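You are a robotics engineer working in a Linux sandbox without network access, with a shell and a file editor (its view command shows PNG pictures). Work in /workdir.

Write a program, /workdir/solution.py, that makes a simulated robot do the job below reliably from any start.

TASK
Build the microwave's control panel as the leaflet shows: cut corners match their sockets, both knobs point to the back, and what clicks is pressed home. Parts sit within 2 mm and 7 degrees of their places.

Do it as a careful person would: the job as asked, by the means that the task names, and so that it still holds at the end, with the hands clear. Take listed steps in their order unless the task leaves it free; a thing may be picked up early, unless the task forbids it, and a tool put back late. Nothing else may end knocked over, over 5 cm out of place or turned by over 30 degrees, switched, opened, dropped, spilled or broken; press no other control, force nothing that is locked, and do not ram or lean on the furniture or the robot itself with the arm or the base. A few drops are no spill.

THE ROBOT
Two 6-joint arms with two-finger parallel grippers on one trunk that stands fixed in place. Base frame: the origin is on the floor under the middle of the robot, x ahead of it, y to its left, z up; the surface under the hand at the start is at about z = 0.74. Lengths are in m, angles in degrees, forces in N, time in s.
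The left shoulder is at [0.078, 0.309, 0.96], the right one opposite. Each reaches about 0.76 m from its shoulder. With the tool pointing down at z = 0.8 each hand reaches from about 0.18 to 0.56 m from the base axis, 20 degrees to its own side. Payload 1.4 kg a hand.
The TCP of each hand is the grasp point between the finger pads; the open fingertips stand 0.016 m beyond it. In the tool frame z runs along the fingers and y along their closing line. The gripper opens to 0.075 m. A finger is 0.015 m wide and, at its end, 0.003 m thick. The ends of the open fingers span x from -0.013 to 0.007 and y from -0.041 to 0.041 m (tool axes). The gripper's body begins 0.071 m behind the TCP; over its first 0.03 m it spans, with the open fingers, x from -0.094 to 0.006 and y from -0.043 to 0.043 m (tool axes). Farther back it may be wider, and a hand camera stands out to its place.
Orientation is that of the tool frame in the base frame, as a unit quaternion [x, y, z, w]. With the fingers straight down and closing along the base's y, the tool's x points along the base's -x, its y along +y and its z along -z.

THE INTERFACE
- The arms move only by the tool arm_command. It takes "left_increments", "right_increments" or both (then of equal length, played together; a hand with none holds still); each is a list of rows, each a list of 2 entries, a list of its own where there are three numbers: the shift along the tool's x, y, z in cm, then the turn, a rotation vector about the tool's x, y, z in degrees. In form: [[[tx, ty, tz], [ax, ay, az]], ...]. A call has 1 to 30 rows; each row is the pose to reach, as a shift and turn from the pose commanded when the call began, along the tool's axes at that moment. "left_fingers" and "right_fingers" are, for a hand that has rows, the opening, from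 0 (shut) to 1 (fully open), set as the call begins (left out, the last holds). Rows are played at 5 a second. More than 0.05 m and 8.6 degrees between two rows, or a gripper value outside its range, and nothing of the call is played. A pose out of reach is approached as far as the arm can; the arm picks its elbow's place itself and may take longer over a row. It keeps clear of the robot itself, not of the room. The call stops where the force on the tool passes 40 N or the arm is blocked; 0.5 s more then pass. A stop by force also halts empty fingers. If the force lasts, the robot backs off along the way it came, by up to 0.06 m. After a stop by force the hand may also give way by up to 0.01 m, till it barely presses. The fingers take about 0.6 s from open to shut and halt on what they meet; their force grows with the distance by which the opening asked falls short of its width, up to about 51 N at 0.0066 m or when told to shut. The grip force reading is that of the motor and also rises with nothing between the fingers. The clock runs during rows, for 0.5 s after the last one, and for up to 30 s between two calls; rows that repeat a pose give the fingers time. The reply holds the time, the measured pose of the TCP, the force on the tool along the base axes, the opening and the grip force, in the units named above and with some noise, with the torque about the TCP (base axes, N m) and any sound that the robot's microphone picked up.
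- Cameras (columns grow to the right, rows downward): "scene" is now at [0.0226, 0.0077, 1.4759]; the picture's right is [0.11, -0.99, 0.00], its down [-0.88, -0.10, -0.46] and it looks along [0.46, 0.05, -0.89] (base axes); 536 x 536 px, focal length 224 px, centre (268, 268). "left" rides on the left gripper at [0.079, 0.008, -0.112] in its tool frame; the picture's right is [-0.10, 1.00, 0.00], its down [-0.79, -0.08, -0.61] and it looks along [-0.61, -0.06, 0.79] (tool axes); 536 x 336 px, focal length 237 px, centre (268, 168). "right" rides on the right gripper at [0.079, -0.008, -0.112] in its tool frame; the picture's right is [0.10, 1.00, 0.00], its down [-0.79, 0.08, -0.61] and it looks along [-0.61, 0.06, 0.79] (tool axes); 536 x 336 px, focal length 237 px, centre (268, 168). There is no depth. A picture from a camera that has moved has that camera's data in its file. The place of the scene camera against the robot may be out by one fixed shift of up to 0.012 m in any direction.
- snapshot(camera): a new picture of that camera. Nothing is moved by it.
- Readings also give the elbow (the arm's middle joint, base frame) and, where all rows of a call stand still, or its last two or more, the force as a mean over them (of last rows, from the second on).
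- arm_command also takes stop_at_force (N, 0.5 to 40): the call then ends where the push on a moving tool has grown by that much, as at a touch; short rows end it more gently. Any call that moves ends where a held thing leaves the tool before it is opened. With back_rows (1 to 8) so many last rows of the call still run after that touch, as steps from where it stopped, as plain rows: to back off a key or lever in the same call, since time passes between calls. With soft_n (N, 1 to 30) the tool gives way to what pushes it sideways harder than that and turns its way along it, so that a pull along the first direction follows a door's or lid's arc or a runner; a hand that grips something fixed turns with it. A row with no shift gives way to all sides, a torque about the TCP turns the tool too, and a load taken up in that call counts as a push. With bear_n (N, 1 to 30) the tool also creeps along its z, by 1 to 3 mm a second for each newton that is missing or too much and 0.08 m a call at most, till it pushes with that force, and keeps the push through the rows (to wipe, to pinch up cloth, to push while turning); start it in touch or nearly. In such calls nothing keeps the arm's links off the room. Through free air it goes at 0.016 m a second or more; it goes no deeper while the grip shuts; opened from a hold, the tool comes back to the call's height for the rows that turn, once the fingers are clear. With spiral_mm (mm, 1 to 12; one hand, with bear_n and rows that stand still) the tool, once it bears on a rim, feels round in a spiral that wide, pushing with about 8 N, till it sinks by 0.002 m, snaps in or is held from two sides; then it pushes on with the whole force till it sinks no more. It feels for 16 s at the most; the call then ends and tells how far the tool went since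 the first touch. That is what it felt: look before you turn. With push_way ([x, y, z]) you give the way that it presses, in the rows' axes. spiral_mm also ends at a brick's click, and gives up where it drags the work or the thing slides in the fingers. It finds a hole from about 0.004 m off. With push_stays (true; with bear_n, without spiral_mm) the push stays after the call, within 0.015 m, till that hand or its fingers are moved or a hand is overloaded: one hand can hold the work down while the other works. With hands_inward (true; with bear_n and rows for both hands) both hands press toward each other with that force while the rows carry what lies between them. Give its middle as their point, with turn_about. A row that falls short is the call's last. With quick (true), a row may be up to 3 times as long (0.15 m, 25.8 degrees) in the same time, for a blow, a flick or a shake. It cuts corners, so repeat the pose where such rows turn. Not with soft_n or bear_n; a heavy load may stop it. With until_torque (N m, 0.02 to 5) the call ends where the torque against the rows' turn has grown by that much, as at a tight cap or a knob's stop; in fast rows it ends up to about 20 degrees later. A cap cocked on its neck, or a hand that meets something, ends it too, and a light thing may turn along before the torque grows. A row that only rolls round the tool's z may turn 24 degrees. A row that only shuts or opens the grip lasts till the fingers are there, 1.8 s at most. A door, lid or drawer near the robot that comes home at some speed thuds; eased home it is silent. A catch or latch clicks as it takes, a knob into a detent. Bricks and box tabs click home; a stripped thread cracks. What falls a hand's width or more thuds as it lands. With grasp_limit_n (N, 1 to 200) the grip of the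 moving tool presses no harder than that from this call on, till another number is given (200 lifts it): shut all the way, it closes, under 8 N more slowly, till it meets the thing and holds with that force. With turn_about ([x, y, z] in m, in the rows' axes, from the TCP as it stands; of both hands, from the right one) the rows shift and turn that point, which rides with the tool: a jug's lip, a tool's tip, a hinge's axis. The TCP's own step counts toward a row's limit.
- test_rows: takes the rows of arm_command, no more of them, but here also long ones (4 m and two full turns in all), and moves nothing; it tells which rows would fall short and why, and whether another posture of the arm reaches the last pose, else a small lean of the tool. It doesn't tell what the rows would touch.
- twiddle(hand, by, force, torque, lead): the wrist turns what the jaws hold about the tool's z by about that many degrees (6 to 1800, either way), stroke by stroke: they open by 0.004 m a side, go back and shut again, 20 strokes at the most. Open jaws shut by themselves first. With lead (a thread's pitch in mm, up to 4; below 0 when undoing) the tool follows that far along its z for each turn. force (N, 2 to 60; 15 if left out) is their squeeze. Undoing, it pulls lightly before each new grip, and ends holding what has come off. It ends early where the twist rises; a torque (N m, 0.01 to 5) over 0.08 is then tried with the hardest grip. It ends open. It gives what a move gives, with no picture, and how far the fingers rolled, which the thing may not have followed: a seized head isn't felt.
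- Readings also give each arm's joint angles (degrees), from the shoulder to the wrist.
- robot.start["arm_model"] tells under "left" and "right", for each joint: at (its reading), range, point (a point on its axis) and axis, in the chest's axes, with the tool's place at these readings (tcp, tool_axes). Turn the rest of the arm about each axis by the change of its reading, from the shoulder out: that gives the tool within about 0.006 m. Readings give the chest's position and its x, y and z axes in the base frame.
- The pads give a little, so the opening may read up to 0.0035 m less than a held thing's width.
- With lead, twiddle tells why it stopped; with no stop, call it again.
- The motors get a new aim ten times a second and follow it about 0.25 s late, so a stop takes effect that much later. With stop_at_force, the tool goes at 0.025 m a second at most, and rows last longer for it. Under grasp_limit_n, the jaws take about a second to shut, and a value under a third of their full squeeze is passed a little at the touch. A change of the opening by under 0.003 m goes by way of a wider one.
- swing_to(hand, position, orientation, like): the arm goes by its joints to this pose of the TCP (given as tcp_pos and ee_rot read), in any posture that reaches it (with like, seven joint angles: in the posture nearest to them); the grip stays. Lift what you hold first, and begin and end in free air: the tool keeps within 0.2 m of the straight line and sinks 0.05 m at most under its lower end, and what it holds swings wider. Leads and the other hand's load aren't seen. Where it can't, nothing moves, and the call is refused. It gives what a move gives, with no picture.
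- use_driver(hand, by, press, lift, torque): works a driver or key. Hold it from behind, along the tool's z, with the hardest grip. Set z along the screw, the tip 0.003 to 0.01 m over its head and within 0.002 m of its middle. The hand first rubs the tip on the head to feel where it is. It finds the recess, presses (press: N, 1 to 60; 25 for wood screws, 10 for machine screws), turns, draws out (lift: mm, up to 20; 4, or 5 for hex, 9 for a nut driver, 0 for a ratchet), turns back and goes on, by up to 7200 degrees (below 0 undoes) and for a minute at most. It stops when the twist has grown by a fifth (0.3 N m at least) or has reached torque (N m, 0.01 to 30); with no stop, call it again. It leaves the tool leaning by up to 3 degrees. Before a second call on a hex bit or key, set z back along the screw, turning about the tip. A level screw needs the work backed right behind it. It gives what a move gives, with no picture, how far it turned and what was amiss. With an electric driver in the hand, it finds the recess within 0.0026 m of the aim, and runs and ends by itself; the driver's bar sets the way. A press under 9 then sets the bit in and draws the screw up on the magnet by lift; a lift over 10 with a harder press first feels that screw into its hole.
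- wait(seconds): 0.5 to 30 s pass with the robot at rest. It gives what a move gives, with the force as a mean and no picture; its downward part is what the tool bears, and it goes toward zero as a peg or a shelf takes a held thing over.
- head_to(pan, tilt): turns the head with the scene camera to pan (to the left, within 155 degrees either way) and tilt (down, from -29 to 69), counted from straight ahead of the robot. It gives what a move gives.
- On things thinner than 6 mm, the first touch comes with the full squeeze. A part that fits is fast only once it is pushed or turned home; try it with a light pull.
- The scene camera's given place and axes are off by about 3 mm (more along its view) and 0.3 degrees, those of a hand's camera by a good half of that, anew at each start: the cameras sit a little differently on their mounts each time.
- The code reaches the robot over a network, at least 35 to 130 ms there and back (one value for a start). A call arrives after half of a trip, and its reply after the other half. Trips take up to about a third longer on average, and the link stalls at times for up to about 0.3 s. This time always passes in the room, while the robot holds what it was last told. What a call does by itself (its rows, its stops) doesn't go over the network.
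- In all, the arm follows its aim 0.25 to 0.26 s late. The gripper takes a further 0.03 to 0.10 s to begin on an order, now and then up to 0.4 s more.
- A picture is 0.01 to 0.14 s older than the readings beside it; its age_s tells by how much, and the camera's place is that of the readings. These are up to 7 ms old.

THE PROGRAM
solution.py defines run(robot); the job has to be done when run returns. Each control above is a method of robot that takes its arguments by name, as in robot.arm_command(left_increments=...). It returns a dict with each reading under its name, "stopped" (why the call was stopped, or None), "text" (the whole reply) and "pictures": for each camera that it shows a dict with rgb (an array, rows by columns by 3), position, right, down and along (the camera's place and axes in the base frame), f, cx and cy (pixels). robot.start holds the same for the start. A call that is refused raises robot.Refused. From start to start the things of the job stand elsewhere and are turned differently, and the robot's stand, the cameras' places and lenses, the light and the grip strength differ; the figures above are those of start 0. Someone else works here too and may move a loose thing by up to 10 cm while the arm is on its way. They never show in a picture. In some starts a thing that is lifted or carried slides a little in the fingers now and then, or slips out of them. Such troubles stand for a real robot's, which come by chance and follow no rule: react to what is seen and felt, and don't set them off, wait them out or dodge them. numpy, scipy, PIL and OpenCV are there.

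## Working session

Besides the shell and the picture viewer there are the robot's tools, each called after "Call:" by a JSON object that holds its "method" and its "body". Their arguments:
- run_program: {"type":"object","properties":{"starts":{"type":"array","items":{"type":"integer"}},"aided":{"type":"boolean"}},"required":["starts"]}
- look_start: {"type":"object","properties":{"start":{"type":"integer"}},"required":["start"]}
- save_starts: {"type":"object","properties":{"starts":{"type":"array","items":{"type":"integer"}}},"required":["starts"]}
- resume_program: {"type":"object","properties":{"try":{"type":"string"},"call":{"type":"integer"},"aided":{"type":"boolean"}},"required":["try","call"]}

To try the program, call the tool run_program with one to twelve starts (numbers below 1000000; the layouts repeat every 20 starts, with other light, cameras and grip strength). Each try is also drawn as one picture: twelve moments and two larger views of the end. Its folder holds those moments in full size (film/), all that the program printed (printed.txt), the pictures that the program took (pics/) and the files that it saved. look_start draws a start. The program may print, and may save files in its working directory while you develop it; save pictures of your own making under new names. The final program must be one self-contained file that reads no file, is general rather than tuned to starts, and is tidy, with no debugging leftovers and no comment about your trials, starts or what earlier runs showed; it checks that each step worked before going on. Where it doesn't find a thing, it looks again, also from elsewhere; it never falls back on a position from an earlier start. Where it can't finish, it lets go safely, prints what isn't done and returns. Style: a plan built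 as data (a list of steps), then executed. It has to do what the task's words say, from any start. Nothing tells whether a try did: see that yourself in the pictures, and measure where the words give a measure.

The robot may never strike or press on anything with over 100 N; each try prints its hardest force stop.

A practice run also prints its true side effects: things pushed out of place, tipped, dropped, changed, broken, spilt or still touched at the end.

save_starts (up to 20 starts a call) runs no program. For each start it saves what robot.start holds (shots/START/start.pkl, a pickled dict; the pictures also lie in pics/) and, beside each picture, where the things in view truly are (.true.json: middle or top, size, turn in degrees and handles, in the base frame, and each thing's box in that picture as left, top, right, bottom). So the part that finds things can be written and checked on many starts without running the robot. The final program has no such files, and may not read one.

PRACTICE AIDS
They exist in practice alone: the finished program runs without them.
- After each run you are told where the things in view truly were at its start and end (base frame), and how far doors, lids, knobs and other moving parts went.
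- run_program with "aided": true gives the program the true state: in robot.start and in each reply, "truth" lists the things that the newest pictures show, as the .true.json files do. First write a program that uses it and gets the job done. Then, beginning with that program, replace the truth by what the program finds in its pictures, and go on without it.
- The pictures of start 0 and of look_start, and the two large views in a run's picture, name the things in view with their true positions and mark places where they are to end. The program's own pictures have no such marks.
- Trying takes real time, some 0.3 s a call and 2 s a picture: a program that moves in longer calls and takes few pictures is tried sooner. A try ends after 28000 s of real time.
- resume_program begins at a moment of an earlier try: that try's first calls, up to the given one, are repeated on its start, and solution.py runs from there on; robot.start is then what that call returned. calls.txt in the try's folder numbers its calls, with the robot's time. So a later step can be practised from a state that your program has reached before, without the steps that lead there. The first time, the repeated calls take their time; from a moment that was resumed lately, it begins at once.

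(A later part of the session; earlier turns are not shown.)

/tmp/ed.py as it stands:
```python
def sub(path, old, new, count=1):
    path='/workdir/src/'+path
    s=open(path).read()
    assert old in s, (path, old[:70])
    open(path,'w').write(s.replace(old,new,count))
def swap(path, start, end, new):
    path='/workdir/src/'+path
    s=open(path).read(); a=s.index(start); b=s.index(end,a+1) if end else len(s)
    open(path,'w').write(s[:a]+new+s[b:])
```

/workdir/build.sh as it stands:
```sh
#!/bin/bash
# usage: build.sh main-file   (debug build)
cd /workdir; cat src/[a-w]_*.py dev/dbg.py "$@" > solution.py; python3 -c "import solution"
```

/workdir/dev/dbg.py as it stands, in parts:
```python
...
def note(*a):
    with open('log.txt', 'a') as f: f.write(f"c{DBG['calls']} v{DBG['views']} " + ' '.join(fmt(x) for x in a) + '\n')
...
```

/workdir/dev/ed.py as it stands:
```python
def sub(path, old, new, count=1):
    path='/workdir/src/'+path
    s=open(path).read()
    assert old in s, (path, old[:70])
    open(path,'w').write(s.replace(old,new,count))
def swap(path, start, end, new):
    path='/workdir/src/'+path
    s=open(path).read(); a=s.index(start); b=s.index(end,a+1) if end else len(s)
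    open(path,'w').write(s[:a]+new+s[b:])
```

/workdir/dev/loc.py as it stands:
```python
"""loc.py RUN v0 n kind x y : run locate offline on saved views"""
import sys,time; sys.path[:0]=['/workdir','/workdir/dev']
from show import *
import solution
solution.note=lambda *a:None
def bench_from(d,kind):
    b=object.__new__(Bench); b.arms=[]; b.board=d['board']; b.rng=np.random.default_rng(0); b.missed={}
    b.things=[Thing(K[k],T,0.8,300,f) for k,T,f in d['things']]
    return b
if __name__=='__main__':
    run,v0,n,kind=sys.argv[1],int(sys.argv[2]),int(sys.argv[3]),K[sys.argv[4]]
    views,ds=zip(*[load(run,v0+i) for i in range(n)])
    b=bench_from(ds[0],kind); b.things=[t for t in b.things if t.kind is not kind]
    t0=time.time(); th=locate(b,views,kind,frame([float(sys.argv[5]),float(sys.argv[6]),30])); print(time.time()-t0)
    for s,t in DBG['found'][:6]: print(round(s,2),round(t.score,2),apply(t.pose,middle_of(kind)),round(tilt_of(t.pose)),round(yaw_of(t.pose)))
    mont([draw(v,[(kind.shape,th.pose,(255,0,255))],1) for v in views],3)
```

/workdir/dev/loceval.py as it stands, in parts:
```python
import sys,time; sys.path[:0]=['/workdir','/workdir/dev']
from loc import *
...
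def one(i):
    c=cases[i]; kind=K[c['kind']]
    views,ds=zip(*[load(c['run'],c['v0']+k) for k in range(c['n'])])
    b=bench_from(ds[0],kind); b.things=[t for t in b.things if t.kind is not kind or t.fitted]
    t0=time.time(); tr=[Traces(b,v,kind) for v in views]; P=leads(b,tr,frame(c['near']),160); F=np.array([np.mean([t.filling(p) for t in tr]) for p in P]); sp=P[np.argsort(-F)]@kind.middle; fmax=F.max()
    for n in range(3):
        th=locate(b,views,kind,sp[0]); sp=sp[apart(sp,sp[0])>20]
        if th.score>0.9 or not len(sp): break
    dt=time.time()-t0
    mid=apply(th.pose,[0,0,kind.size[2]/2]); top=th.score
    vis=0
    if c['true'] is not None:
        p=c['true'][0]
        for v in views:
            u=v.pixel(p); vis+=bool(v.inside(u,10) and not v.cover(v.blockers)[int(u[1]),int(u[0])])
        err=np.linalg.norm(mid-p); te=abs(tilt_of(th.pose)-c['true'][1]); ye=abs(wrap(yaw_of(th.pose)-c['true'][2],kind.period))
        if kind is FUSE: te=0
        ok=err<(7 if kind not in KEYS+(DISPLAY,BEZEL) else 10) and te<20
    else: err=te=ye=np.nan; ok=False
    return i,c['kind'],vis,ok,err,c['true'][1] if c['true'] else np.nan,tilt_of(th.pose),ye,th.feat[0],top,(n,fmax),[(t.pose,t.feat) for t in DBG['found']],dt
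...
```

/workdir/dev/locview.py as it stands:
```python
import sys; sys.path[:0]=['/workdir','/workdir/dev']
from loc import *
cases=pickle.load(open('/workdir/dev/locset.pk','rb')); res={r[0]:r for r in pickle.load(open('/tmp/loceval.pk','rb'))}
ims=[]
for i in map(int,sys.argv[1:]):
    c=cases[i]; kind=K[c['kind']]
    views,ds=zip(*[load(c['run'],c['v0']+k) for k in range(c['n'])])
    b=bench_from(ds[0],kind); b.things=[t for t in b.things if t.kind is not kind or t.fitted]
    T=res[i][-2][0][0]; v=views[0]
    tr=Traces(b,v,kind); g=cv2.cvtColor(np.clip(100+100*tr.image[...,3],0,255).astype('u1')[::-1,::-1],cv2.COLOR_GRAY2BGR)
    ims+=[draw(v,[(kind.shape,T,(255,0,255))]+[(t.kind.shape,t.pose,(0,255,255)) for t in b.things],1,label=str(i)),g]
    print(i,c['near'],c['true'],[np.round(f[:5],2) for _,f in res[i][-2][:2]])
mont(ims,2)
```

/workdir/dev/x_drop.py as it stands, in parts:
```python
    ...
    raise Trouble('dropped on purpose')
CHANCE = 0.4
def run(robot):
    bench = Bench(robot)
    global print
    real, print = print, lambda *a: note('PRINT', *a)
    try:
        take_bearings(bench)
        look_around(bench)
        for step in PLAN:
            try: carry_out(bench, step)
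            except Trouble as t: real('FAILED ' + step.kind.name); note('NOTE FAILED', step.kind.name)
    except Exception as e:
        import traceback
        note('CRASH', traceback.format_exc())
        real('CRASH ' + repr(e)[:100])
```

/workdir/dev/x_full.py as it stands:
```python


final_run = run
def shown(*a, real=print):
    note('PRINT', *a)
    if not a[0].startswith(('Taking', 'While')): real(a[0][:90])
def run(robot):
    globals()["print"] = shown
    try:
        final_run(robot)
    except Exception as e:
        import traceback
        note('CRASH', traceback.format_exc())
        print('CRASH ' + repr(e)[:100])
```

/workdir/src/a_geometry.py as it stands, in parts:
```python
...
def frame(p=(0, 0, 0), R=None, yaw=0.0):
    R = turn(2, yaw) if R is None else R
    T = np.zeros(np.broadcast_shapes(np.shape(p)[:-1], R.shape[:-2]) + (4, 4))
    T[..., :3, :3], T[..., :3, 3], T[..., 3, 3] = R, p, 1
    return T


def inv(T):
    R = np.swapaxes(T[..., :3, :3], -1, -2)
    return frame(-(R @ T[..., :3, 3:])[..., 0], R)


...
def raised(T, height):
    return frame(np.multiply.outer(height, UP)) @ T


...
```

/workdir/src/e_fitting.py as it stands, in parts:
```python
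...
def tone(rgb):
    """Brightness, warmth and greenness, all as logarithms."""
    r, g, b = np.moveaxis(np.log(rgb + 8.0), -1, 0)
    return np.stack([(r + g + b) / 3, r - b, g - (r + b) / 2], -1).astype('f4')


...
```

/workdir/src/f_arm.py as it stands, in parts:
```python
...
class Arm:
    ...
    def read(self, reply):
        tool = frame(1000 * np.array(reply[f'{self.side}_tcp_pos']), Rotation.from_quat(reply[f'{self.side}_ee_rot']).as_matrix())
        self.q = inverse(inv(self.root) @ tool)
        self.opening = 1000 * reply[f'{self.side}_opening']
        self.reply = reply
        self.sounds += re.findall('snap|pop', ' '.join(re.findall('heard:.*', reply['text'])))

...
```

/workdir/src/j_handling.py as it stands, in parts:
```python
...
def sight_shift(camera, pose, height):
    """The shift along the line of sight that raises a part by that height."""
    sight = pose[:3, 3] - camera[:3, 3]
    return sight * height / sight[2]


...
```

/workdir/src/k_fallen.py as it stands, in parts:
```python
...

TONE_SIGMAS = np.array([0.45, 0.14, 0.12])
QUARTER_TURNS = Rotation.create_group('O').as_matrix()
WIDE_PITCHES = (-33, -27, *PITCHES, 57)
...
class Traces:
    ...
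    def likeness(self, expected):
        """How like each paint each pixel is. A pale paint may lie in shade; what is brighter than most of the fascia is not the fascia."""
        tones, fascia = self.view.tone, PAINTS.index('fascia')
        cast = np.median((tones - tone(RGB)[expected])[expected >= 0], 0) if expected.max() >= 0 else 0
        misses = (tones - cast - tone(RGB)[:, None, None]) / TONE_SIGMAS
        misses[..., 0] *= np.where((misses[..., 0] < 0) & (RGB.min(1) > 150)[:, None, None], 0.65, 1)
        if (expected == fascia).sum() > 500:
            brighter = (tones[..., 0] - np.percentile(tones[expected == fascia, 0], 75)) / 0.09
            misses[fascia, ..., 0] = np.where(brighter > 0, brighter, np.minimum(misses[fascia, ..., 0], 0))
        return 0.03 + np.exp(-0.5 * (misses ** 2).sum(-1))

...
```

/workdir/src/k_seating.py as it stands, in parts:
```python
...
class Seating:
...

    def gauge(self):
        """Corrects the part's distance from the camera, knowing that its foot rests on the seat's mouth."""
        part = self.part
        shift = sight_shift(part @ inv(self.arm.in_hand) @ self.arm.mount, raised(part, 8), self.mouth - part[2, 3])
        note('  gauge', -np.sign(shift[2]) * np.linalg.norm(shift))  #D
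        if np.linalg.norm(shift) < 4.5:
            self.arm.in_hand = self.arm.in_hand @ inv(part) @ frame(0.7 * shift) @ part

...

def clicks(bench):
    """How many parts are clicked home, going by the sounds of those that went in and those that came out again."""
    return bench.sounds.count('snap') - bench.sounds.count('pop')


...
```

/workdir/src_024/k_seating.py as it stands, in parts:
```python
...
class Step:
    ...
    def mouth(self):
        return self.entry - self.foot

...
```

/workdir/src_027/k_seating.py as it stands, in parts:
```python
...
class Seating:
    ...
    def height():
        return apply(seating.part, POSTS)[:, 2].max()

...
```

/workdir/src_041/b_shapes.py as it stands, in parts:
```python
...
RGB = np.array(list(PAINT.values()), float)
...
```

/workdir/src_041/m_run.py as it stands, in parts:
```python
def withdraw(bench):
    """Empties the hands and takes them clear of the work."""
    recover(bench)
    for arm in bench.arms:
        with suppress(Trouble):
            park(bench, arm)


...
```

View /tmp/z.png

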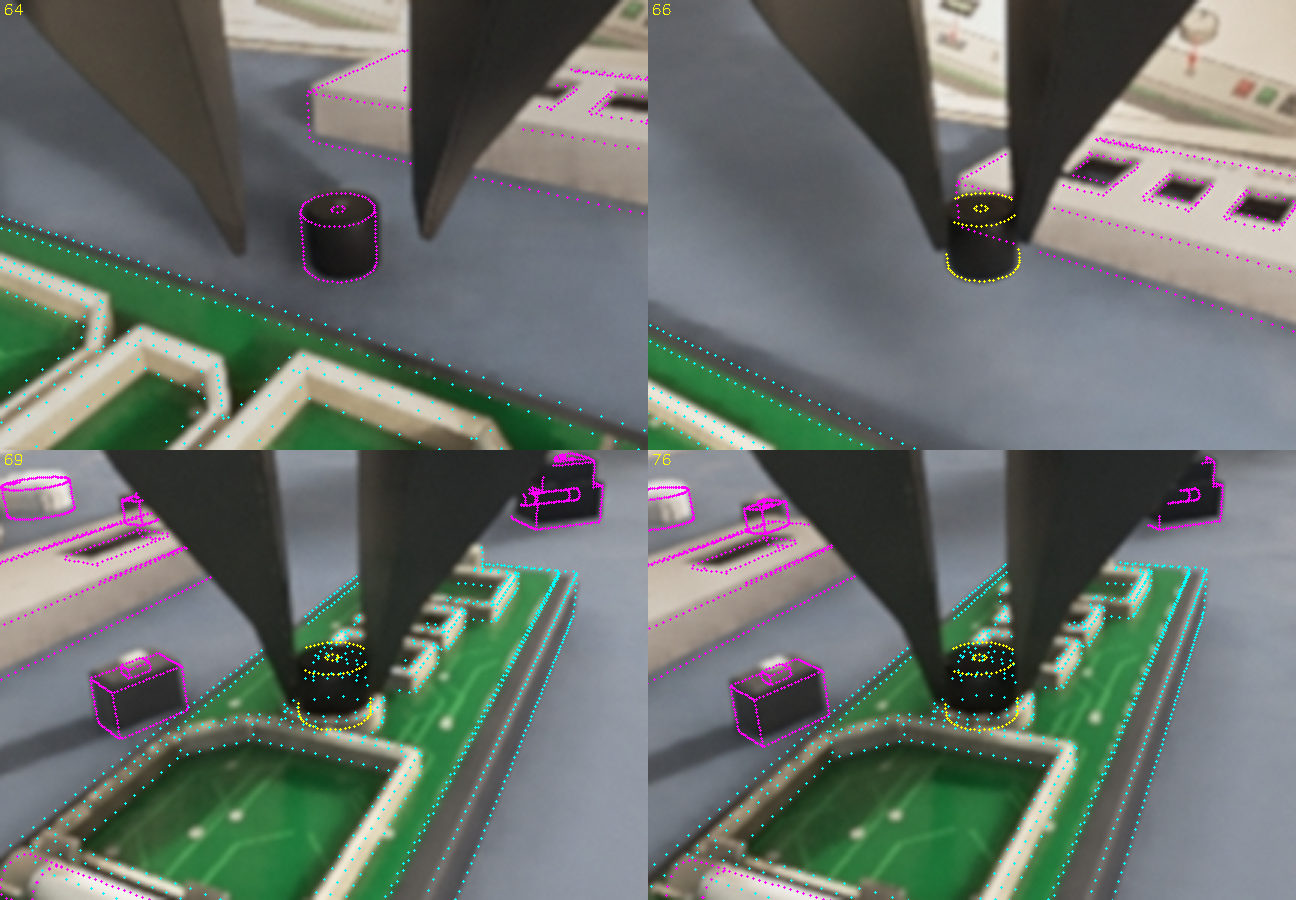

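```bash
cd /workdir; python3 - <<'EOF'
import sys,re; sys.path.insert(0,'/workdir/dev')
from ed import *
swap('k_seating.py','    def gauge(self):','def clicks(','''    def shift_to(self, height):
        """The shift along the line of sight, the least certain direction, that brings the part's foot to that height."""
        part = self.part
        return sight_shift(part @ inv(self.arm.in_hand) @ self.arm.mount, raised(part, 8), height - part[2, 3])

    def gauge(self):
        """Corrects the part's distance from the camera, knowing that its foot rests on the seat's mouth."""
        part, shift = self.part, self.shift_to(self.mouth)
        note('  gauge', -np.sign(shift[2]) * np.linalg.norm(shift))  #D
        if np.linalg.norm(shift) < 4.5:
            self.arm.in_hand = self.arm.in_hand @ inv(part) @ frame(0.7 * shift) @ part

    def clicked(self):
        return clicks(self.bench) > self.clicks

    def is_in(self):
        miss = self.miss[:3]
        return -4 < miss[2] < 0.5 * self.mouth and min(np.hypot(*miss[:2]), np.hypot(*(miss + self.shift_to(0))[:2])) < 3.5


''')
EOF
sleep 400; cat /tmp/le.txt
```

```text
n 110 visible 98 ok 91 time 15.1
ok support [0.73 0.76 0.82] total [0.79 0.94 1.06]
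0 relay vis 3 err 1 tilt 150/69 yawerr 131 sup 0.81 tot 1.03
3 relay vis 1 err 184 tilt 0/84 yawerr 105 sup 0.78 tot 0.76
27 selector vis 2 err 169 tilt 90/40 yawerr 5 sup 0.77 tot 0.65
28 roswitch vis 0 err nan tilt nan/93 yawerr nan sup 0.86 tot 1.06
34 p keycap vis 0 err nan tilt nan/180 yawerr nan sup 0.84 tot 1.05
80 fuse vis 3 err 84 tilt 140/40 yawerr 24 sup 0.73 tot 0.91
81 buzzer vis 0 err nan tilt nan/91 yawerr nan sup 0.81 tot 0.99
84 y module vis 0 err 200 tilt 180/63 yawerr 80 sup 0.69 tot 0.52
88 selector vis 3 err 106 tilt 90/143 yawerr 92 sup 0.80 tot 0.65
90  plunger vis 1 err 273 tilt 90/88 yawerr 85 sup 0.56 tot 0.49
101 y module vis 1 err 214 tilt 180/32 yawerr 146 sup 0.65 tot 0.48
106 selector vis 0 err nan tilt nan/144 yawerr nan sup 0.72 tot 0.57
107 roswitch vis 2 err 129 tilt 90/59 yawerr 36 sup 0.70 tot 0.68
128 relay vis 3 err 127 tilt 90/35 yawerr 44 sup 0.67 tot 0.63
132 t keycap vis 1 err 180 tilt 180/115 yawerr 24 sup 0.71 tot 0.58
134 t keycap vis 0 err nan tilt nan/179 yawerr nan sup 0.85 tot 1.04
184 roswitch vis 3 err 26 tilt 0/110 yawerr 73 sup 0.75 tot 0.72
186 t keycap vis 0 err nan tilt nan/135 yawerr nan sup 0.71 tot 0.68
187 p keycap vis 0 err nan tilt nan/61 yawerr nan sup 0.57 tot 0.43
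rank [87  3  1] fill [-0.05  0.24  0.38] [np.float64(0.58), np.float64(0.36), np.float64(0.43), np.float64(-0.15), np.float64(-0.23), np.float64(0.36), np.float64(-0.22), np.float64(-0.2)]
```

```bash
cd /workdir; sed -i 's/res\[i\]\[-2\]/res[i][-2]/' dev/locview.py; python3 dev/locview.py 88 128 107
```

```text
88 [441.6  105.48  16.58] (array([451.84, 120.  ,  15.  ]), 90, -48.0) [array([ 0.8 , -0.26,  0.  , -0.79,  0.  ]), array([ 0.77, -0.23,  0.  , -0.82,  0.  ])]
128 [510.66 -42.28  41.33] (array([ 462.19, -100.11,   11.  ]), 90, -82.0) [array([ 0.67, -0.39,  0.97,  0.82,  0.  ]), array([ 0.61, -0.34,  0.84,  0.89,  0.  ])]
107 [471.65 -98.78  45.35] (array([409.46, -89.07,   6.  ]), 90, -127.0) [array([ 0.7 , -0.1 ,  0.  ,  0.52,  0.  ]), array([ 0.7 , -0.12,  0.  ,  0.54,  0.  ])]
```

View /tmp/z.png

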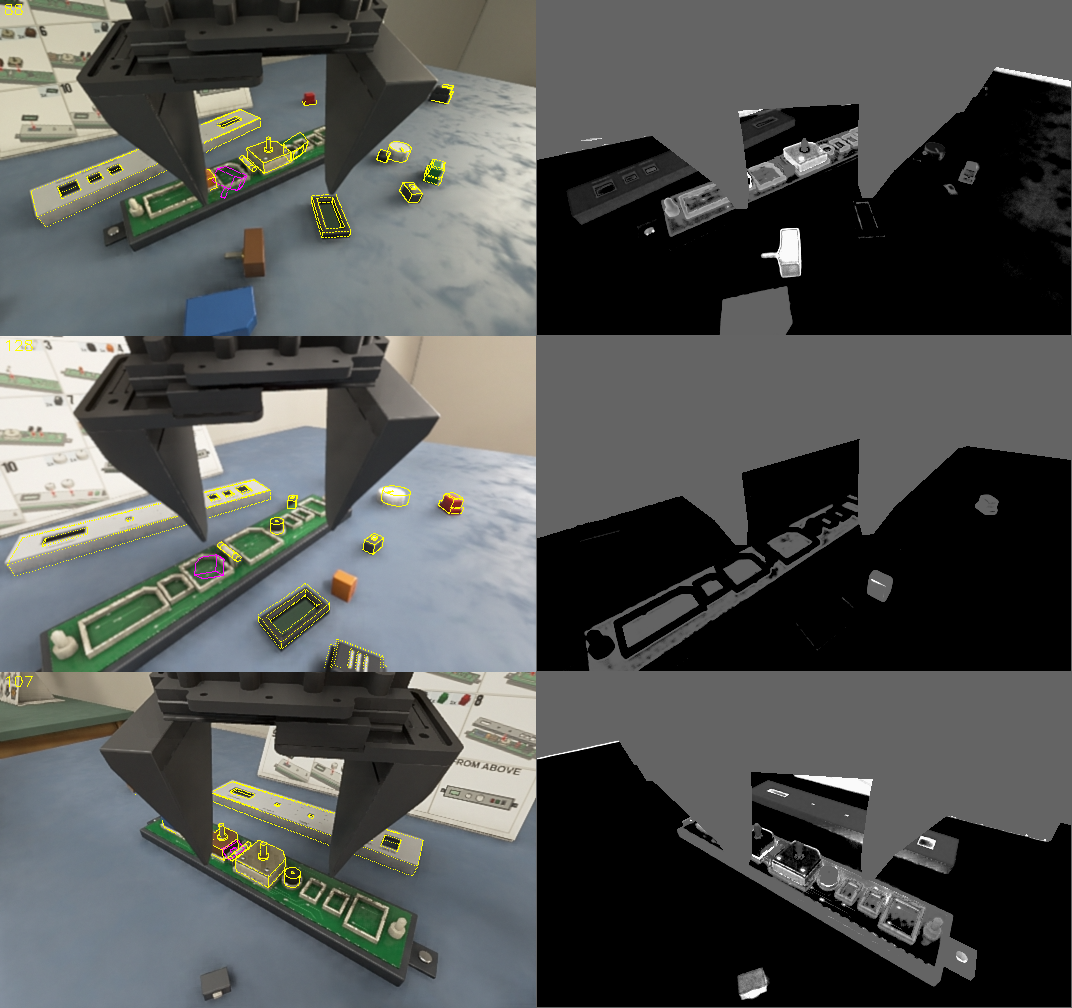

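```bash
cd /workdir; python3 - <<'EOF'
import sys,re; sys.path.insert(0,'/workdir/dev')
from ed import *
sub('k_fallen.py','''TONE_SIGMAS = np.array([0.45, 0.14, 0.12])
''','''# How far the tone of each paint may stray in a picture; a vivid paint strays more.
TONE_SIGMAS = [0.45, 0.14, 0.12] + np.outer(np.maximum(0, np.hypot(*tone(RGB).T[1:]) - 0.4), [0, 0.25, 0.13])
''')
sub('k_fallen.py',"misses = (tones - cast - tone(RGB)[:, None, None]) / TONE_SIGMAS","misses = (tones - cast - tone(RGB)[:, None, None]) / TONE_SIGMAS[:, None, None]")
s=open('/workdir/dev/loceval.py').read()
s=s.replace("if th.score>0.9 or","if th.score>0.8 or")
open('/workdir/dev/loceval.py','w').write(s)
EOF
./build.sh dev/x_full.py; OMP_NUM_THREADS=1 OPENBLAS_NUM_THREADS=1 timeout 570 python3 dev/loceval.py 88 128 129 130 0 24 29 30 119 142 181 184 107 5 104 179; sed -i 's/budget.\] = 1700/budget'"'"'] = 1500/; s/CHANCE = 0.4/CHANCE = 0.3/' dev/x_drop.py; python3 - <<'EOF'
s=open('/workdir/dev/x_drop.py').read()
s=s.replace("""            except Trouble as t: real('FAILED ' + step.kind.name); note('NOTE FAILED', step.kind.name)""","""            except Trouble as t: real('FAILED ' + step.kind.name); note('NOTE FAILED', step.kind.name); break
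        withdraw(bench)""")
open('/workdir/dev/x_drop.py','w').write(s)
EOF
./build.sh dev/x_drop.py
```

```text
n 16 visible 16 ok 14 time 12.0
ok support [0.73 0.76 0.84] total [0.89 0.97 1.14]
88 selector vis 3 err 2 tilt 90/90 yawerr 44 sup 0.73 tot 0.98
128 relay vis 3 err 4 tilt 90/92 yawerr 1 sup 0.84 tot 1.14
129 relay vis 3 err 2 tilt 90/90 yawerr 1 sup 0.86 tot 1.21
130 relay vis 3 err 2 tilt 0/1 yawerr 1 sup 0.86 tot 1.32
0 relay vis 3 err 1 tilt 150/150 yawerr 1 sup 0.85 tot 1.14
24 relay vis 3 err 5 tilt 161/71 yawerr 179 sup 0.76 tot 1.18
29 t keycap vis 3 err 1 tilt 18/20 yawerr 1 sup 0.84 tot 1.04
30 p keycap vis 3 err 2 tilt 180/179 yawerr 1 sup 0.83 tot 1.19
119 p keycap vis 3 err 6 tilt 96/97 yawerr 9 sup 0.84 tot 1.14
142 t keycap vis 3 err 3 tilt 180/180 yawerr 1 sup 0.85 tot 1.20
181 selector vis 3 err 1 tilt 10/11 yawerr 0 sup 0.77 tot 1.08
184 roswitch vis 3 err 96 tilt 0/131 yawerr 4 sup 0.78 tot 0.74
107 roswitch vis 2 err 6 tilt 90/93 yawerr 8 sup 0.80 tot 0.89
5 roswitch vis 2 err 4 tilt 0/2 yawerr 0 sup 0.79 tot 0.96
104 y module vis 3 err 8 tilt 90/90 yawerr 2 sup 0.75 tot 1.07
179 buzzer vis 3 err 1 tilt 0/2 yawerr 3 sup 0.84 tot 1.14
rank [14] fill [0.19 0.31 0.6 ] []
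```

```bash
cd /workdir; ./build.sh dev/x_full.py; cp -r src src_045; cat dev/sm.py
```

```text
"""sm.py RUN.. : one line per pick"""
import sys,re
for run in sys.argv[1:]:
    print('==',run); out=''
    for l in open(f'/workdir/runs/{run}/log.txt'):
        m=re.match(r'c(\d+) v(\d+) +(\S+) ?(.*)',l)
        if not m: continue
        c,v,k,r=m.groups(); n=[float(x) for x in re.findall(r'-?\d+\.?\d*',r)]
        if k=='PICK':
            if out: print(out)
            out=f"c{c} v{v} {r.split(' [')[0][:10]} {'L' if ' left ' in r else 'R'}{n[3]:.1f}"
        elif k=='PUT': out+=' PUT'
        elif k=='SEAT': out+=f' SEAT(v{v} p{n[1]:.0f} h{n[2]:.0f})'
        elif k=='way': out+=' w'
        elif k=='gauge': out+=f' g{n[0]:.1f}'
        elif k=='TEXT': out+=' <'+r.strip('[]').replace('heard: ','')[:34]+'>'
        elif k=='TROUBLE': out+=f' !c{c}v{v} {r[4:50]}!'
        elif k=='POKE': out+=' POKE'
        elif k=='NOTE': out+=' '+r[:60]
        elif k=='AFTER': out+=' A('+' '.join(f'{x:.1f}' for x in n[:7])+')'
        elif k=='CRASH': out+=' CRASH'
    print(out)
```

Call:
{"method": "run_program", "body": {"starts": [129,159,179,122,124,126,128,130,131,132,133,134]}}

```text
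start 129: the program ran to its end; ended at 1612 s after 1218 calls; force stops 0; side effects: none; picture: runs/045_start129/film.png
truly, at the start (base frame, m): power selector middle [0.488, 0.436, 0.758], turned 77.0 degrees; clockwork timer middle [0.581, 0.277, 0.758], turned 0.0 degrees; stop keycap middle [0.391, -0.269, 0.751], turned -37.0 degrees; start keycap middle [0.435, 0.085, 0.751], turned -52.0 degrees; door plunger middle [0.496, -0.31, 0.756], turned -51.0 degrees; display module middle [0.279, 0.244, 0.749], turned -93.0 degrees; relay middle [0.347, 0.353, 0.748], turned -176.0 degrees; buzzer middle [0.575, 0.066, 0.747], turned -25.0 degrees; line fuse middle [0.405, 0.161, 0.755], turned -65.0 degrees; microswitch middle [0.565, -0.077, 0.748], turned 159.0 degrees; microswitch middle [0.704, -0.247, 0.748], turned 179.0 degrees; fascia middle [0.654, -0.048, 0.748], turned 86.0 degrees; display bezel middle [0.38, -0.113, 0.746], turned 112.0 degrees; small knob middle [0.65, -0.264, 0.749], turned -155.0 degrees; large knob middle [0.783, -0.246, 0.749], turned -65.0 degrees; grooved block middle [0.405, 0.161, 0.747], turned -65.0 degrees
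truly, at the end (base frame, m): door plunger middle [0.505, -0.146, 0.772], turned 90.0 degrees; fascia middle [0.505, -0.02, 0.772], turned -90.0 degrees; display bezel middle [0.505, 0.094, 0.783], turned 90.0 degrees; small knob middle [0.505, 0.024, 0.79], turned -91.0 degrees
Giving up: the large knob could not be fitted.
Not done: the large knob is not fitted.

start 159: the program ran to its end; ended at 1180 s after 890 calls; force stops 0; side effects: none; picture: runs/045_start159/film.png
truly, at the start (base frame, m): power selector middle [0.546, 0.329, 0.758], turned -46.0 degrees; clockwork timer middle [0.414, 0.081, 0.758], turned -140.0 degrees; stop keycap middle [0.409, -0.344, 0.751], turned -97.0 degrees; start keycap middle [0.503, -0.305, 0.751], turned 81.0 degrees; door plunger middle [0.744, -0.329, 0.756], turned -62.0 degrees; display module middle [0.764, 0.272, 0.749], turned 111.0 degrees; relay middle [0.525, 0.426, 0.748], turned 30.0 degrees; buzzer middle [0.397, 0.375, 0.747], turned 124.0 degrees; line fuse middle [0.4, 0.226, 0.755], turned -120.0 degrees; microswitch middle [0.449, -0.137, 0.748], turned 173.0 degrees; microswitch middle [0.634, -0.373, 0.748], turned -159.0 degrees; fascia middle [0.645, -0.062, 0.748], turned -94.0 degrees; display bezel middle [0.417, -0.195, 0.746], turned -46.0 degrees; small knob middle [0.394, -0.477, 0.749], turned 103.0 degrees; large knob middle [0.464, -0.028, 0.749], turned 154.0 degrees; grooved block middle [0.4, 0.226, 0.747], turned -120.0 degrees
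truly, at the end (base frame, m): power selector middle [0.555, 0.024, 0.774], turned -90.0 degrees; clockwork timer middle [0.555, -0.034, 0.774], turned -90.0 degrees; stop keycap middle [0.555, -0.094, 0.777], turned -90.0 degrees; start keycap middle [0.555, -0.118, 0.777], turned 90.0 degrees; door plunger middle [0.555, -0.146, 0.772], turned -90.0 degrees; display module middle [0.555, 0.094, 0.765], turned -89.0 degrees; fascia middle [0.555, -0.02, 0.772], turned -90.0 degrees; display bezel middle [0.555, 0.094, 0.783], turned -90.0 degrees; small knob middle [0.555, 0.024, 0.79], turned -89.0 degrees; large knob middle [0.555, -0.034, 0.79], turned -90.0 degrees; grooved block middle [0.4, 0.226, 0.747], turned -120.0 degrees
The panel is built.

start 179: the program ran to its end; ended at 849 s after 611 calls; force stops 0; side effects: none; picture: runs/045_start179/film.png
truly, at the start (base frame, m): power selector middle [0.546, 0.329, 0.758], turned -46.0 degrees; clockwork timer middle [0.414, 0.081, 0.758], turned -140.0 degrees; stop keycap middle [0.409, -0.344, 0.751], turned -97.0 degrees; start keycap middle [0.503, -0.305, 0.751], turned 81.0 degrees; door plunger middle [0.744, -0.329, 0.756], turned -62.0 degrees; display module middle [0.764, 0.272, 0.749], turned 111.0 degrees; relay middle [0.525, 0.426, 0.748], turned 30.0 degrees; buzzer middle [0.397, 0.375, 0.747], turned 124.0 degrees; line fuse middle [0.4, 0.226, 0.755], turned -120.0 degrees; microswitch middle [0.449, -0.137, 0.748], turned 173.0 degrees; microswitch middle [0.634, -0.373, 0.748], turned -159.0 degrees; fascia middle [0.645, -0.062, 0.748], turned -94.0 degrees; display bezel middle [0.417, -0.195, 0.746], turned -46.0 degrees; small knob middle [0.395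, -0.477, 0.749], turned 103.0 degrees; large knob middle [0.464, -0.028, 0.749], turned 154.0 degrees; grooved block middle [0.4, 0.226, 0.747], turned -120.0 degrees
truly, at the end (base frame, m): power selector middle [0.546, 0.329, 0.758], turned -46.0 degrees; clockwork timer middle [0.414, 0.081, 0.758], turned -140.0 degrees; stop keycap middle [0.409, -0.344, 0.751], turned -97.0 degrees; start keycap middle [0.503, -0.305, 0.751], turned 81.0 degrees; door plunger middle [0.744, -0.329, 0.756], turned -62.0 degrees; display module middle [0.801, 0.291, 0.749], turned 68.0 degrees; relay middle [0.555, 0.054, 0.765], turned -90.0 degrees; buzzer middle [0.555, -0.07, 0.763], turned 33.0 degrees; line fuse middle [0.555, -0.002, 0.765], turned -90.0 degrees; microswitch middle [0.449, -0.137, 0.748], turned 173.0 degrees; microswitch middle [0.634, -0.373, 0.748], turned -159.0 degrees; fascia middle [0.645, -0.062, 0.748], turned -94.0 degrees; display bezel middle [0.417, -0.195, 0.746], turned -46.0 degrees; small knob middle [0.395, -0.477, 0.749], turned 103.0 degrees; large knob middle [0.464, -0.028, 0.749], turned 154.0 degrees; grooved block middle [0.4, 0.225, 0.747], turned -120.0 degrees
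Giving up: the display module could not be fitted.
Not done: the display module is not fitted; the timer is not fitted; the selector is not f

start 122: the program ran to its end; ended at 1070 s after 812 calls; force stops 0; side effects: none; picture: runs/045_start122/film.png
truly, at the start (base frame, m): power selector middle [0.297, 0.167, 0.758], turned 12.0 degrees; clockwork timer middle [0.411, 0.229, 0.758], turned 58.0 degrees; stop keycap middle [0.377, -0.269, 0.751], turned -53.0 degrees; start keycap middle [0.415, 0.025, 0.751], turned 166.0 degrees; door plunger middle [0.37, -0.063, 0.756], turned 32.0 degrees; display module middle [0.402, 0.104, 0.749], turned -37.0 degrees; relay middle [0.558, 0.412, 0.748], turned 81.0 degrees; buzzer middle [0.507, 0.426, 0.747], turned 16.0 degrees; line fuse middle [0.323, 0.266, 0.755], turned -89.0 degrees; microswitch middle [0.399, 0.172, 0.748], turned -67.0 degrees; microswitch middle [0.367, -0.188, 0.748], turned 90.0 degrees; fascia middle [0.621, 0.063, 0.748], turned 109.0 degrees; display bezel middle [0.334, -0.374, 0.746], turned -95.0 degrees; small knob middle [0.571, -0.238, 0.749], turned 119.0 degrees; large knob middle [0.421, -0.147, 0.749], turned -10.0 degrees; grooved block middle [0.323, 0.266, 0.747], turned -89.0 degrees
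truly, at the end (base frame, m): power selector middle [0.505, 0.074, 0.774], turned -90.0 degrees; clockwork timer middle [0.505, 0.016, 0.774], turned -90.0 degrees; stop keycap middle [0.505, -0.044, 0.777], turned 91.0 degrees; start keycap middle [0.505, -0.068, 0.777], turned -90.0 degrees; door plunger middle [0.505, -0.096, 0.772], turned 90.0 degrees; fascia middle [0.505, 0.03, 0.772], turned -90.0 degrees; display bezel middle [0.505, 0.144, 0.783], turned -90.0 degrees; small knob middle [0.505, 0.074, 0.79], turned -89.0 degrees; large knob middle [0.505, 0.016, 0.79], turned -88.0 degrees
The panel is built.

start 124: the program ran to its end; ended at 1366 s after 967 calls; force stops 0; side effects: none; picture: runs/045_start124/film.png
truly, at the start (base frame, m): power selector middle [0.586, 0.086, 0.758], turned 175.0 degrees; clockwork timer middle [0.484, 0.159, 0.758], turned -168.0 degrees; stop keycap middle [0.361, -0.302, 0.751], turned -20.0 degrees; start keycap middle [0.388, -0.225, 0.751], turned -125.0 degrees; display module middle [0.571, 0.236, 0.749], turned 45.0 degrees; relay middle [0.347, 0.018, 0.748], turned -96.0 degrees; buzzer middle [0.569, 0.358, 0.747], turned 25.0 degrees; line fuse middle [0.411, 0.185, 0.755], turned -66.0 degrees; microswitch middle [0.487, -0.336, 0.748], turned 76.0 degrees; microswitch middle [0.361, -0.151, 0.748], turned -27.0 degrees; fascia middle [0.618, -0.12, 0.748], turned -94.0 degrees; display bezel middle [0.583, -0.377, 0.746], turned 121.0 degrees; small knob middle [0.467, -0.455, 0.749], turned 102.0 degrees; large knob middle [0.412, -0.012, 0.749], turned -95.0 degrees; grooved block middle [0.411, 0.185, 0.747], turned -66.0 degrees
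truly, at the end (base frame, m): power selector middle [0.505, -0.026, 0.774], turned -90.0 degrees; clockwork timer middle [0.505, -0.084, 0.774], turned -90.0 degrees; stop keycap middle [0.505, -0.144, 0.777], turned 90.0 degrees; start keycap middle [0.505, -0.168, 0.777], turned -90.0 degrees; door plunger middle [0.505, -0.196, 0.772], turned 90.0 degrees; display module middle [0.505, 0.044, 0.765], turned -89.0 degrees; relay middle [0.505, 0.004, 0.765], turned -90.0 degrees; line fuse middle [0.505, -0.052, 0.765], turned 94.0 degrees; microswitch middle [0.505, -0.144, 0.764], turned 90.0 degrees; microswitch middle [0.505, -0.168, 0.764], turned -91.0 degrees; fascia middle [0.505, -0.07, 0.772], turned -90.0 degrees; display bezel middle [0.505, 0.044, 0.783], turned 90.0 degrees; small knob middle [0.505, -0.026, 0.79], turned -92.0 degrees; large knob middle [0.505, -0.084, 0.79], turned -91.0 degrees; grooved block middle [0.411, 0.186, 0.747], turned -66.0 degrees
The panel is built.

start 126: the program ran to its end; ended at 1352 s after 972 calls; force stops 0; side effects: none; picture: runs/045_start126/film.png
truly, at the start (base frame, m): power selector middle [0.417, 0.099, 0.758], turned 51.0 degrees; clockwork timer middle [0.676, 0.346, 0.758], turned -61.0 degrees; stop keycap middle [0.493, -0.261, 0.751], turned -54.0 degrees; start keycap middle [0.397, -0.278, 0.751], turned 72.0 degrees; door plunger middle [0.428, -0.222, 0.756], turned -53.0 degrees; display module middle [0.537, 0.328, 0.749], turned -21.0 degrees; relay middle [0.452, 0.173, 0.748], turned 98.0 degrees; buzzer middle [0.476, 0.302, 0.747], turned -25.0 degrees; line fuse middle [0.422, 0.34, 0.755], turned -83.0 degrees; microswitch middle [0.356, 0.063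, 0.748], turned -11.0 degrees; microswitch middle [0.4, 0.037, 0.748], turned 14.0 degrees; fascia middle [0.632, 0.126, 0.748], turned -68.0 degrees; display bezel middle [0.632, -0.271, 0.746], turned 53.0 degrees; small knob middle [0.501, -0.364, 0.749], turned 76.0 degrees; large knob middle [0.512, -0.165, 0.749], turned -170.0 degrees; grooved block middle [0.422, 0.34, 0.747], turned -83.0 degrees
truly, at the end (base frame, m): clockwork timer middle [0.505, 0.066, 0.774], turned -90.0 degrees; stop keycap middle [0.505, 0.006, 0.777], turned 90.0 degrees; start keycap middle [0.505, -0.018, 0.777], turned 90.0 degrees; door plunger middle [0.505, -0.046, 0.772], turned 90.0 degrees; fascia middle [0.505, 0.08, 0.772], turned -90.0 degrees; display bezel middle [0.505, 0.194, 0.783], turned 90.0 degrees; small knob middle [0.505, 0.124, 0.79], turned -90.0 degrees; large knob middle [0.505, 0.066, 0.79], turned -90.0 degrees; grooved block middle [0.431, 0.342, 0.747], turned -82.0 degrees
The panel is built.

start 128: the program ran to its end; ended at 1124 s after 847 calls; force stops 0; side effects: none; picture: runs/045_start128/film.png
truly, at the start (base frame, m): power selector middle [0.707, 0.332, 0.758], turned -17.0 degrees; stop keycap middle [0.284, -0.025, 0.751], turned 147.0 degrees; start keycap middle [0.629, -0.237, 0.751], turned -106.0 degrees; door plunger middle [0.359, -0.164, 0.756], turned -154.0 degrees; display module middle [0.264, 0.116, 0.749], turned -126.0 degrees; relay middle [0.626, 0.195, 0.748], turned -3.0 degrees; buzzer middle [0.323, 0.356, 0.747], turned 5.0 degrees; line fuse middle [0.341, 0.294, 0.755], turned -93.0 degrees; microswitch middle [0.451, -0.132, 0.748], turned -38.0 degrees; microswitch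 middle [0.405, 0.186, 0.748], turned 43.0 degrees; fascia middle [0.631, -0.04, 0.748], turned 105.0 degrees; display bezel middle [0.354, 0.01, 0.746], turned -92.0 degrees; small knob middle [0.442, -0.357, 0.749], turned -75.0 degrees; large knob middle [0.475, -0.228, 0.749], turned -170.0 degrees; grooved block middle [0.341, 0.294, 0.747], turned -93.0 degrees
truly, at the end (base frame, m): stop keycap middle [0.505, 0.006, 0.777], turned 90.0 degrees; start keycap middle [0.505, -0.018, 0.777], turned 90.0 degrees; door plunger middle [0.505, -0.046, 0.772], turned -90.0 degrees; fascia middle [0.505, 0.08, 0.772], turned -90.0 degrees; display bezel middle [0.505, 0.194, 0.783], turned -90.0 degrees; small knob middle [0.505, 0.124, 0.79], turned -95.0 degrees; large knob middle [0.505, 0.066, 0.79], turned -92.0 degrees; grooved block middle [0.341, 0.294, 0.747], turned -93.0 degrees
The panel is built.

start 130: the program ran to its end; ended at 1104 s after 846 calls; force stops 0; side effects: none; picture: runs/045_start130/film.png
truly, at the start (base frame, m): power selector middle [0.472, 0.392, 0.758], turned 90.0 degrees; clockwork timer middle [0.603, 0.246, 0.758], turned -158.0 degrees; stop keycap middle [0.704, -0.157, 0.751], turned 142.0 degrees; start keycap middle [0.429, -0.456, 0.751], turned 124.0 degrees; door plunger middle [0.478, -0.391, 0.756], turned -8.0 degrees; display module middle [0.636, 0.136, 0.749], turned 78.0 degrees; relay middle [0.394, 0.039, 0.748], turned 63.0 degrees; buzzer middle [0.309, 0.21, 0.747], turned 110.0 degrees; line fuse middle [0.383, 0.239, 0.755], turned -99.0 degrees; microswitch middle [0.372, -0.119, 0.748], turned 149.0 degrees; microswitch middle [0.228, -0.146, 0.748], turned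 -42.0 degrees; fascia middle [0.63, -0.078, 0.748], turned -90.0 degrees; display bezel middle [0.308, -0.343, 0.746], turned 6.0 degrees; small knob middle [0.512, -0.28, 0.749], turned -62.0 degrees; large knob middle [0.435, -0.282, 0.749], turned -48.0 degrees; grooved block middle [0.383, 0.239, 0.747], turned -99.0 degrees
truly, at the end (base frame, m): power selector middle [0.505, 0.024, 0.774], turned -90.0 degrees; clockwork timer middle [0.505, -0.034, 0.774], turned -90.0 degrees; stop keycap middle [0.505, -0.094, 0.777], turned -90.0 degrees; start keycap middle [0.505, -0.118, 0.777], turned -90.0 degrees; door plunger middle [0.505, -0.146, 0.772], turned 90.0 degrees; display module middle [0.505, 0.094, 0.765], turned -89.0 degrees; relay middle [0.505, 0.054, 0.765], turned -90.0 degrees; buzzer middle [0.505, -0.07, 0.763], turned 10.0 degrees; line fuse middle [0.505, -0.002, 0.765], turned 90.0 degrees; microswitch middle [0.505, -0.094, 0.764], turned -90.0 degrees; microswitch middle [0.505, -0.118, 0.764], turned 90.0 degrees; fascia middle [0.505, -0.02, 0.772], turned -90.0 degrees; display bezel middle [0.505, 0.094, 0.783], turned 90.0 degrees; small knob middle [0.505, 0.024, 0.79], turned -91.0 degrees; large knob middle [0.505, -0.034, 0.79], turned -90.0 degrees; grooved block middle [0.383, 0.239, 0.747], turned -99.0 degrees
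The panel is built.

start 131: the program ran to its end; ended at 1241 s after 912 calls; force stops 0; side effects: none; picture: runs/045_start131/film.png
truly, at the start (base frame, m): power selector middle [0.418, 0.16, 0.758], turned 35.0 degrees; clockwork timer middle [0.664, 0.129, 0.758], turned -178.0 degrees; stop keycap middle [0.51, -0.255, 0.751], turned -148.0 degrees; start keycap middle [0.464, -0.276, 0.751], turned -113.0 degrees; door plunger middle [0.517, -0.458, 0.756], turned 142.0 degrees; display module middle [0.658, 0.225, 0.749], turned 119.0 degrees; relay middle [0.328, -0.032, 0.748], turned -11.0 degrees; buzzer middle [0.378, 0.017, 0.747], turned -175.0 degrees; line fuse middle [0.553, 0.317, 0.755], turned -78.0 degrees; microswitch middle [0.431, -0.318, 0.748], turned -149.0 degrees; microswitch middle [0.573, -0.262, 0.748], turned -149.0 degrees; fascia middle [0.628, -0.07, 0.748], turned 73.0 degrees; display bezel middle [0.287, -0.136, 0.746], turned -117.0 degrees; small knob middle [0.395, -0.115, 0.749], turned 30.0 degrees; large knob middle [0.319, -0.242, 0.749], turned 178.0 degrees; grooved block middle [0.553, 0.317, 0.747], turned -78.0 degrees
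truly, at the end (base frame, m): power selector middle [0.505, 0.024, 0.774], turned -90.0 degrees; clockwork timer middle [0.505, -0.034, 0.774], turned -90.0 degrees; stop keycap middle [0.505, -0.094, 0.777], turned -90.0 degrees; start keycap middle [0.505, -0.118, 0.777], turned -90.0 degrees; display module middle [0.505, 0.094, 0.765], turned -89.0 degrees; fascia middle [0.505, -0.02, 0.772], turned -90.0 degrees; display bezel middle [0.505, 0.094, 0.783], turned 90.0 degrees; small knob middle [0.505, 0.024, 0.79], turned -88.0 degrees; large knob middle [0.505, -0.034, 0.79], turned -91.0 degrees; grooved block middle [0.554, 0.32, 0.747], turned -78.0 degrees
The panel is built.

start 132: the program ran to its end; ended at 998 s after 763 calls; force stops 0; side effects: none; picture: runs/045_start132/film.png
truly, at the start (base frame, m): power selector middle [0.654, 0.36, 0.758], turned -29.0 degrees; clockwork timer middle [0.65, 0.296, 0.758], turned -98.0 degrees; stop keycap middle [0.405, -0.279, 0.751], turned -68.0 degrees; start keycap middle [0.548, -0.208, 0.751], turned -116.0 degrees; door plunger middle [0.28, -0.031, 0.756], turned 99.0 degrees; display module middle [0.36, 0.419, 0.749], turned 68.0 degrees; relay middle [0.464, 0.5, 0.748], turned 169.0 degrees; buzzer middle [0.6, 0.418, 0.747], turned 170.0 degrees; line fuse middle [0.369, 0.348, 0.755], turned -75.0 degrees; microswitch middle [0.318, 0.15, 0.748], turned 78.0 degrees; microswitch middle [0.26, 0.025, 0.748], turned -102.0 degrees; fascia middle [0.624, 0.06, 0.748], turned -78.0 degrees; display bezel middle [0.385, 0.15, 0.746], turned -171.0 degrees; small knob middle [0.334, -0.082, 0.749], turned -130.0 degrees; large knob middle [0.605, -0.168, 0.749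], turned -13.0 degrees; grooved block middle [0.369, 0.348, 0.747], turned -75.0 degrees
truly, at the end (base frame, m): clockwork timer middle [0.505, 0.066, 0.774], turned -90.0 degrees; stop keycap middle [0.505, 0.006, 0.777], turned 90.0 degrees; start keycap middle [0.505, -0.018, 0.777], turned -90.0 degrees; door plunger middle [0.505, -0.046, 0.772], turned 90.0 degrees; fascia middle [0.505, 0.08, 0.772], turned -90.0 degrees; display bezel middle [0.505, 0.194, 0.783], turned 91.0 degrees; small knob middle [0.505, 0.124, 0.79], turned -91.0 degrees; large knob middle [0.505, 0.066, 0.79], turned -91.0 degrees; grooved block middle [0.369, 0.348, 0.747], turned -75.0 degrees
The panel is built.

start 133: the program ran to its end; ended at 1074 s after 797 calls; force stops 0; side effects: none; picture: runs/045_start133/film.png
truly, at the start (base frame, m): power selector middle [0.384, 0.114, 0.758], turned 130.0 degrees; clockwork timer middle [0.385, 0.225, 0.758], turned -128.0 degrees; stop keycap middle [0.28, -0.016, 0.751], turned 110.0 degrees; start keycap middle [0.558, -0.123, 0.751], turned -144.0 degrees; door plunger middle [0.552, -0.222, 0.756], turned 9.0 degrees; display module middle [0.541, 0.385, 0.749], turned -133.0 degrees; relay middle [0.492, 0.499, 0.748], turned -80.0 degrees; buzzer middle [0.223, 0.34, 0.747], turned 138.0 degrees; line fuse middle [0.533, 0.315, 0.755], turned -70.0 degrees; microswitch middle [0.43, -0.278, 0.748], turned 10.0 degrees; microswitch middle [0.276, -0.228, 0.748], turned 146.0 degrees; fascia middle [0.599, 0.072, 0.748], turned -94.0 degrees; display bezel middle [0.496, -0.399, 0.746], turned -93.0 degrees; small knob middle [0.475, -0.3, 0.749], turned -150.0 degrees; large knob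 middle [0.565, -0.343, 0.749], turned 85.0 degrees; grooved block middle [0.533, 0.315, 0.747], turned -70.0 degrees
truly, at the end (base frame, m): power selector middle [0.505, 0.124, 0.774], turned -90.0 degrees; clockwork timer middle [0.505, 0.066, 0.774], turned -90.0 degrees; stop keycap middle [0.505, 0.006, 0.777], turned 90.0 degrees; start keycap middle [0.505, -0.018, 0.777], turned -90.0 degrees; door plunger middle [0.505, -0.046, 0.772], turned 90.0 degrees; display module middle [0.505, 0.194, 0.765], turned -91.0 degrees; fascia middle [0.505, 0.08, 0.772], turned -90.0 degrees; display bezel middle [0.505, 0.194, 0.783], turned -90.0 degrees; small knob middle [0.505, 0.124, 0.79], turned -95.0 degrees; large knob middle [0.505, 0.066, 0.79], turned -88.0 degrees; grooved block middle [0.533, 0.315, 0.747], turned -70.0 degrees
The panel is built.

start 134: the program ran to its end; ended at 1234 s after 918 calls; force stops 0; side effects: none; picture: runs/045_start134/film.png
truly, at the start (base frame, m): power selector middle [0.276, 0.195, 0.758], turned 127.0 degrees; stop keycap middle [0.519, -0.166, 0.751], turned 131.0 degrees; start keycap middle [0.391, -0.056, 0.751], turned 125.0 degrees; door plunger middle [0.485, -0.104, 0.756], turned -73.0 degrees; display module middle [0.289, 0.441, 0.749], turned -62.0 degrees; relay middle [0.726, 0.365, 0.748], turned -68.0 degrees; buzzer middle [0.394, 0.128, 0.747], turned 172.0 degrees; line fuse middle [0.475, 0.466, 0.755], turned -96.0 degrees; microswitch middle [0.261, -0.211, 0.748], turned 29.0 degrees; fascia middle [0.43, 0.349, 0.748], turned -176.0 degrees; display bezel middle [0.407, 0.075, 0.746], turned -15.0 degrees; small knob middle [0.23, 0.066, 0.749],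 turned -28.0 degrees; large knob middle [0.334, 0.002, 0.749], turned -172.0 degrees; grooved block middle [0.475, 0.466, 0.747], turned -96.0 degrees
truly, at the end (base frame, m): stop keycap middle [0.505, 0.056, 0.777], turned -90.0 degrees; start keycap middle [0.505, 0.032, 0.777], turned 90.0 degrees; door plunger middle [0.505, 0.004, 0.772], turned -90.0 degrees; fascia middle [0.505, 0.13, 0.772], turned -90.0 degrees; display bezel middle [0.505, 0.244, 0.783], turned -89.0 degrees; small knob middle [0.505, 0.174, 0.79], turned -87.0 degrees; large knob middle [0.505, 0.116, 0.79], turned -91.0 degrees; grooved block middle [0.475, 0.466, 0.747], turned -96.0 degrees
The panel is built.
```

```bash
cd /workdir; python3 dev/sm.py 045_start129 | tail -12 | cut -c1-420; python3 dev/sm.py 045_start179 | tail -12 | cut -c1-420; python3 dev/sm.py 045_start159 | grep -A3 "display m" | head -8 | cut -c1-300
```

```text
c498 v124 microswitc R0.5 PUT
c519 v130 microswitc R0.0 SEAT(v135 p24 h90) w <snap>
c548 v137 microswitc R0.8 SEAT(v144 p36 h89) w <snap>
c594 v146 door plung R0.0 SEAT(v151 p15 h90) w A(1.0 -0.1 0.0 0.1 0.7 -1.4 0.8)
c626 v155 start keyc R0.8 SEAT(v160 p24 h89) w slid [0 0 -7 0 -1 0] 0.82 g-18.1 w A(1.0 0.5 0.5 2.6 1.7 -2.9 -0.4) A(2.0 0.0 0.3 1.3 0.4 7.5 -0.9) !c686v168 start keycap does not sit right!
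c687 v168 start keyc R0.5 SEAT(v173 p15 h89) w A(1.0 0.3 0.4 1.4 1.2 -1.5 -0.2)
c719 v177 stop keyca R0.0 SEAT(v182 p17 h90) w A(1.0 -0.2 -0.4 0.9 0.1 1.0 0.2) A(2.0 0.1 0.0 -0.1 0.7 0.1 0.3) A(2.0 0.1 0.4 0.5 0.7 -0.1 -0.6) A(2.0 -0.3 0.1 0.5 0.1 0.7 0.5) A(1.0 0.3 0.0 1.2 -0.2 -2.1 -0.0) A(1.0 -0.1 0.0 0.8 0.5 2.3 0.5)
c775 v194 fascia R1.1 PUT
c795 v200 fascia R0.0 SEAT(v205 p15 h90) w <snap>
c826 v208 bezel L0.0 SEAT(v213 p16 h-0) w <snap>
c866 v215 small knob R0.2 slid [0 1 5 1 0 0] 0.86 SEAT(v220 p30 h30) w <snap> A(1.0 -0.1 0.0 0.5 -0.2 -0.1 -0.6)
c904 v223 large knob R5.4 PUT <stopped in row 9 (right hand): the> !c934v229 right arm was stopped: stopped in row 9 (right! realigned [0.01 0.01 1.17 -0.25 0.08 -0.02] search large knob [727.09 225.81 15.00] 1 [704.56 218.87 22. !c1216v302 large knob is nowhere to be seen!
== 045_start179
c142 v40 fuse L1.3 PUT
c162 v46 fuse L0.2 table -0.48 SEAT(v51 p30 h1) lay -0.15 0.40 -2.09 A(1.0 0.1 2.6 4.7 -0.5 0.0 0.1) centre width 35.80 0.02 width 31.00 3.17 A(1.0 0.1 -0.6 3.7 -0.9 0.0 -0.1) POKE <snap> A(1.0 -0.1 -0.8 0.2 0.5 -0.0 -0.4)
c222 v59 buzzer L0.5 SEAT(v64 p39 h-29) w <snap>
c258 v67 relay L0.4 SEAT(v73 p25 h1) w w <snap>
c308 v78 display mo L7.2 !c320v81 fingers missed the display module! search display module [184.34 235.52 24.53] 2 [188.22 217.08 search display module [183.36 -48.89 23.25] 1 [190.05 -35.35 !c609v149 display module is nowhere to be seen!
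c297 v74 display mo L7.3 !c301v75 display module is not where it was! search display module [708.67 272.09 5.48] 1 [702.33 270.96 
c310 v77 display mo L2.5 PUT
c335 v83 display mo L0.3 SEAT(v88 p30 h-88) w <snap>
c364 v90 timer R1.1 SEAT(v95 p43 h91) w A(1.0 -0.1 0.3 0.6 1.1 -0.2 0.4)
c402 v99 selector L0.8 SEAT(v105 p42 h-89) w A(1.0 0.1 -0.3 0.5 0.4 0.8 -1.2)
c444 v110 microswitc R0.0 SEAT(v115 p24 h0) w <snap>
```

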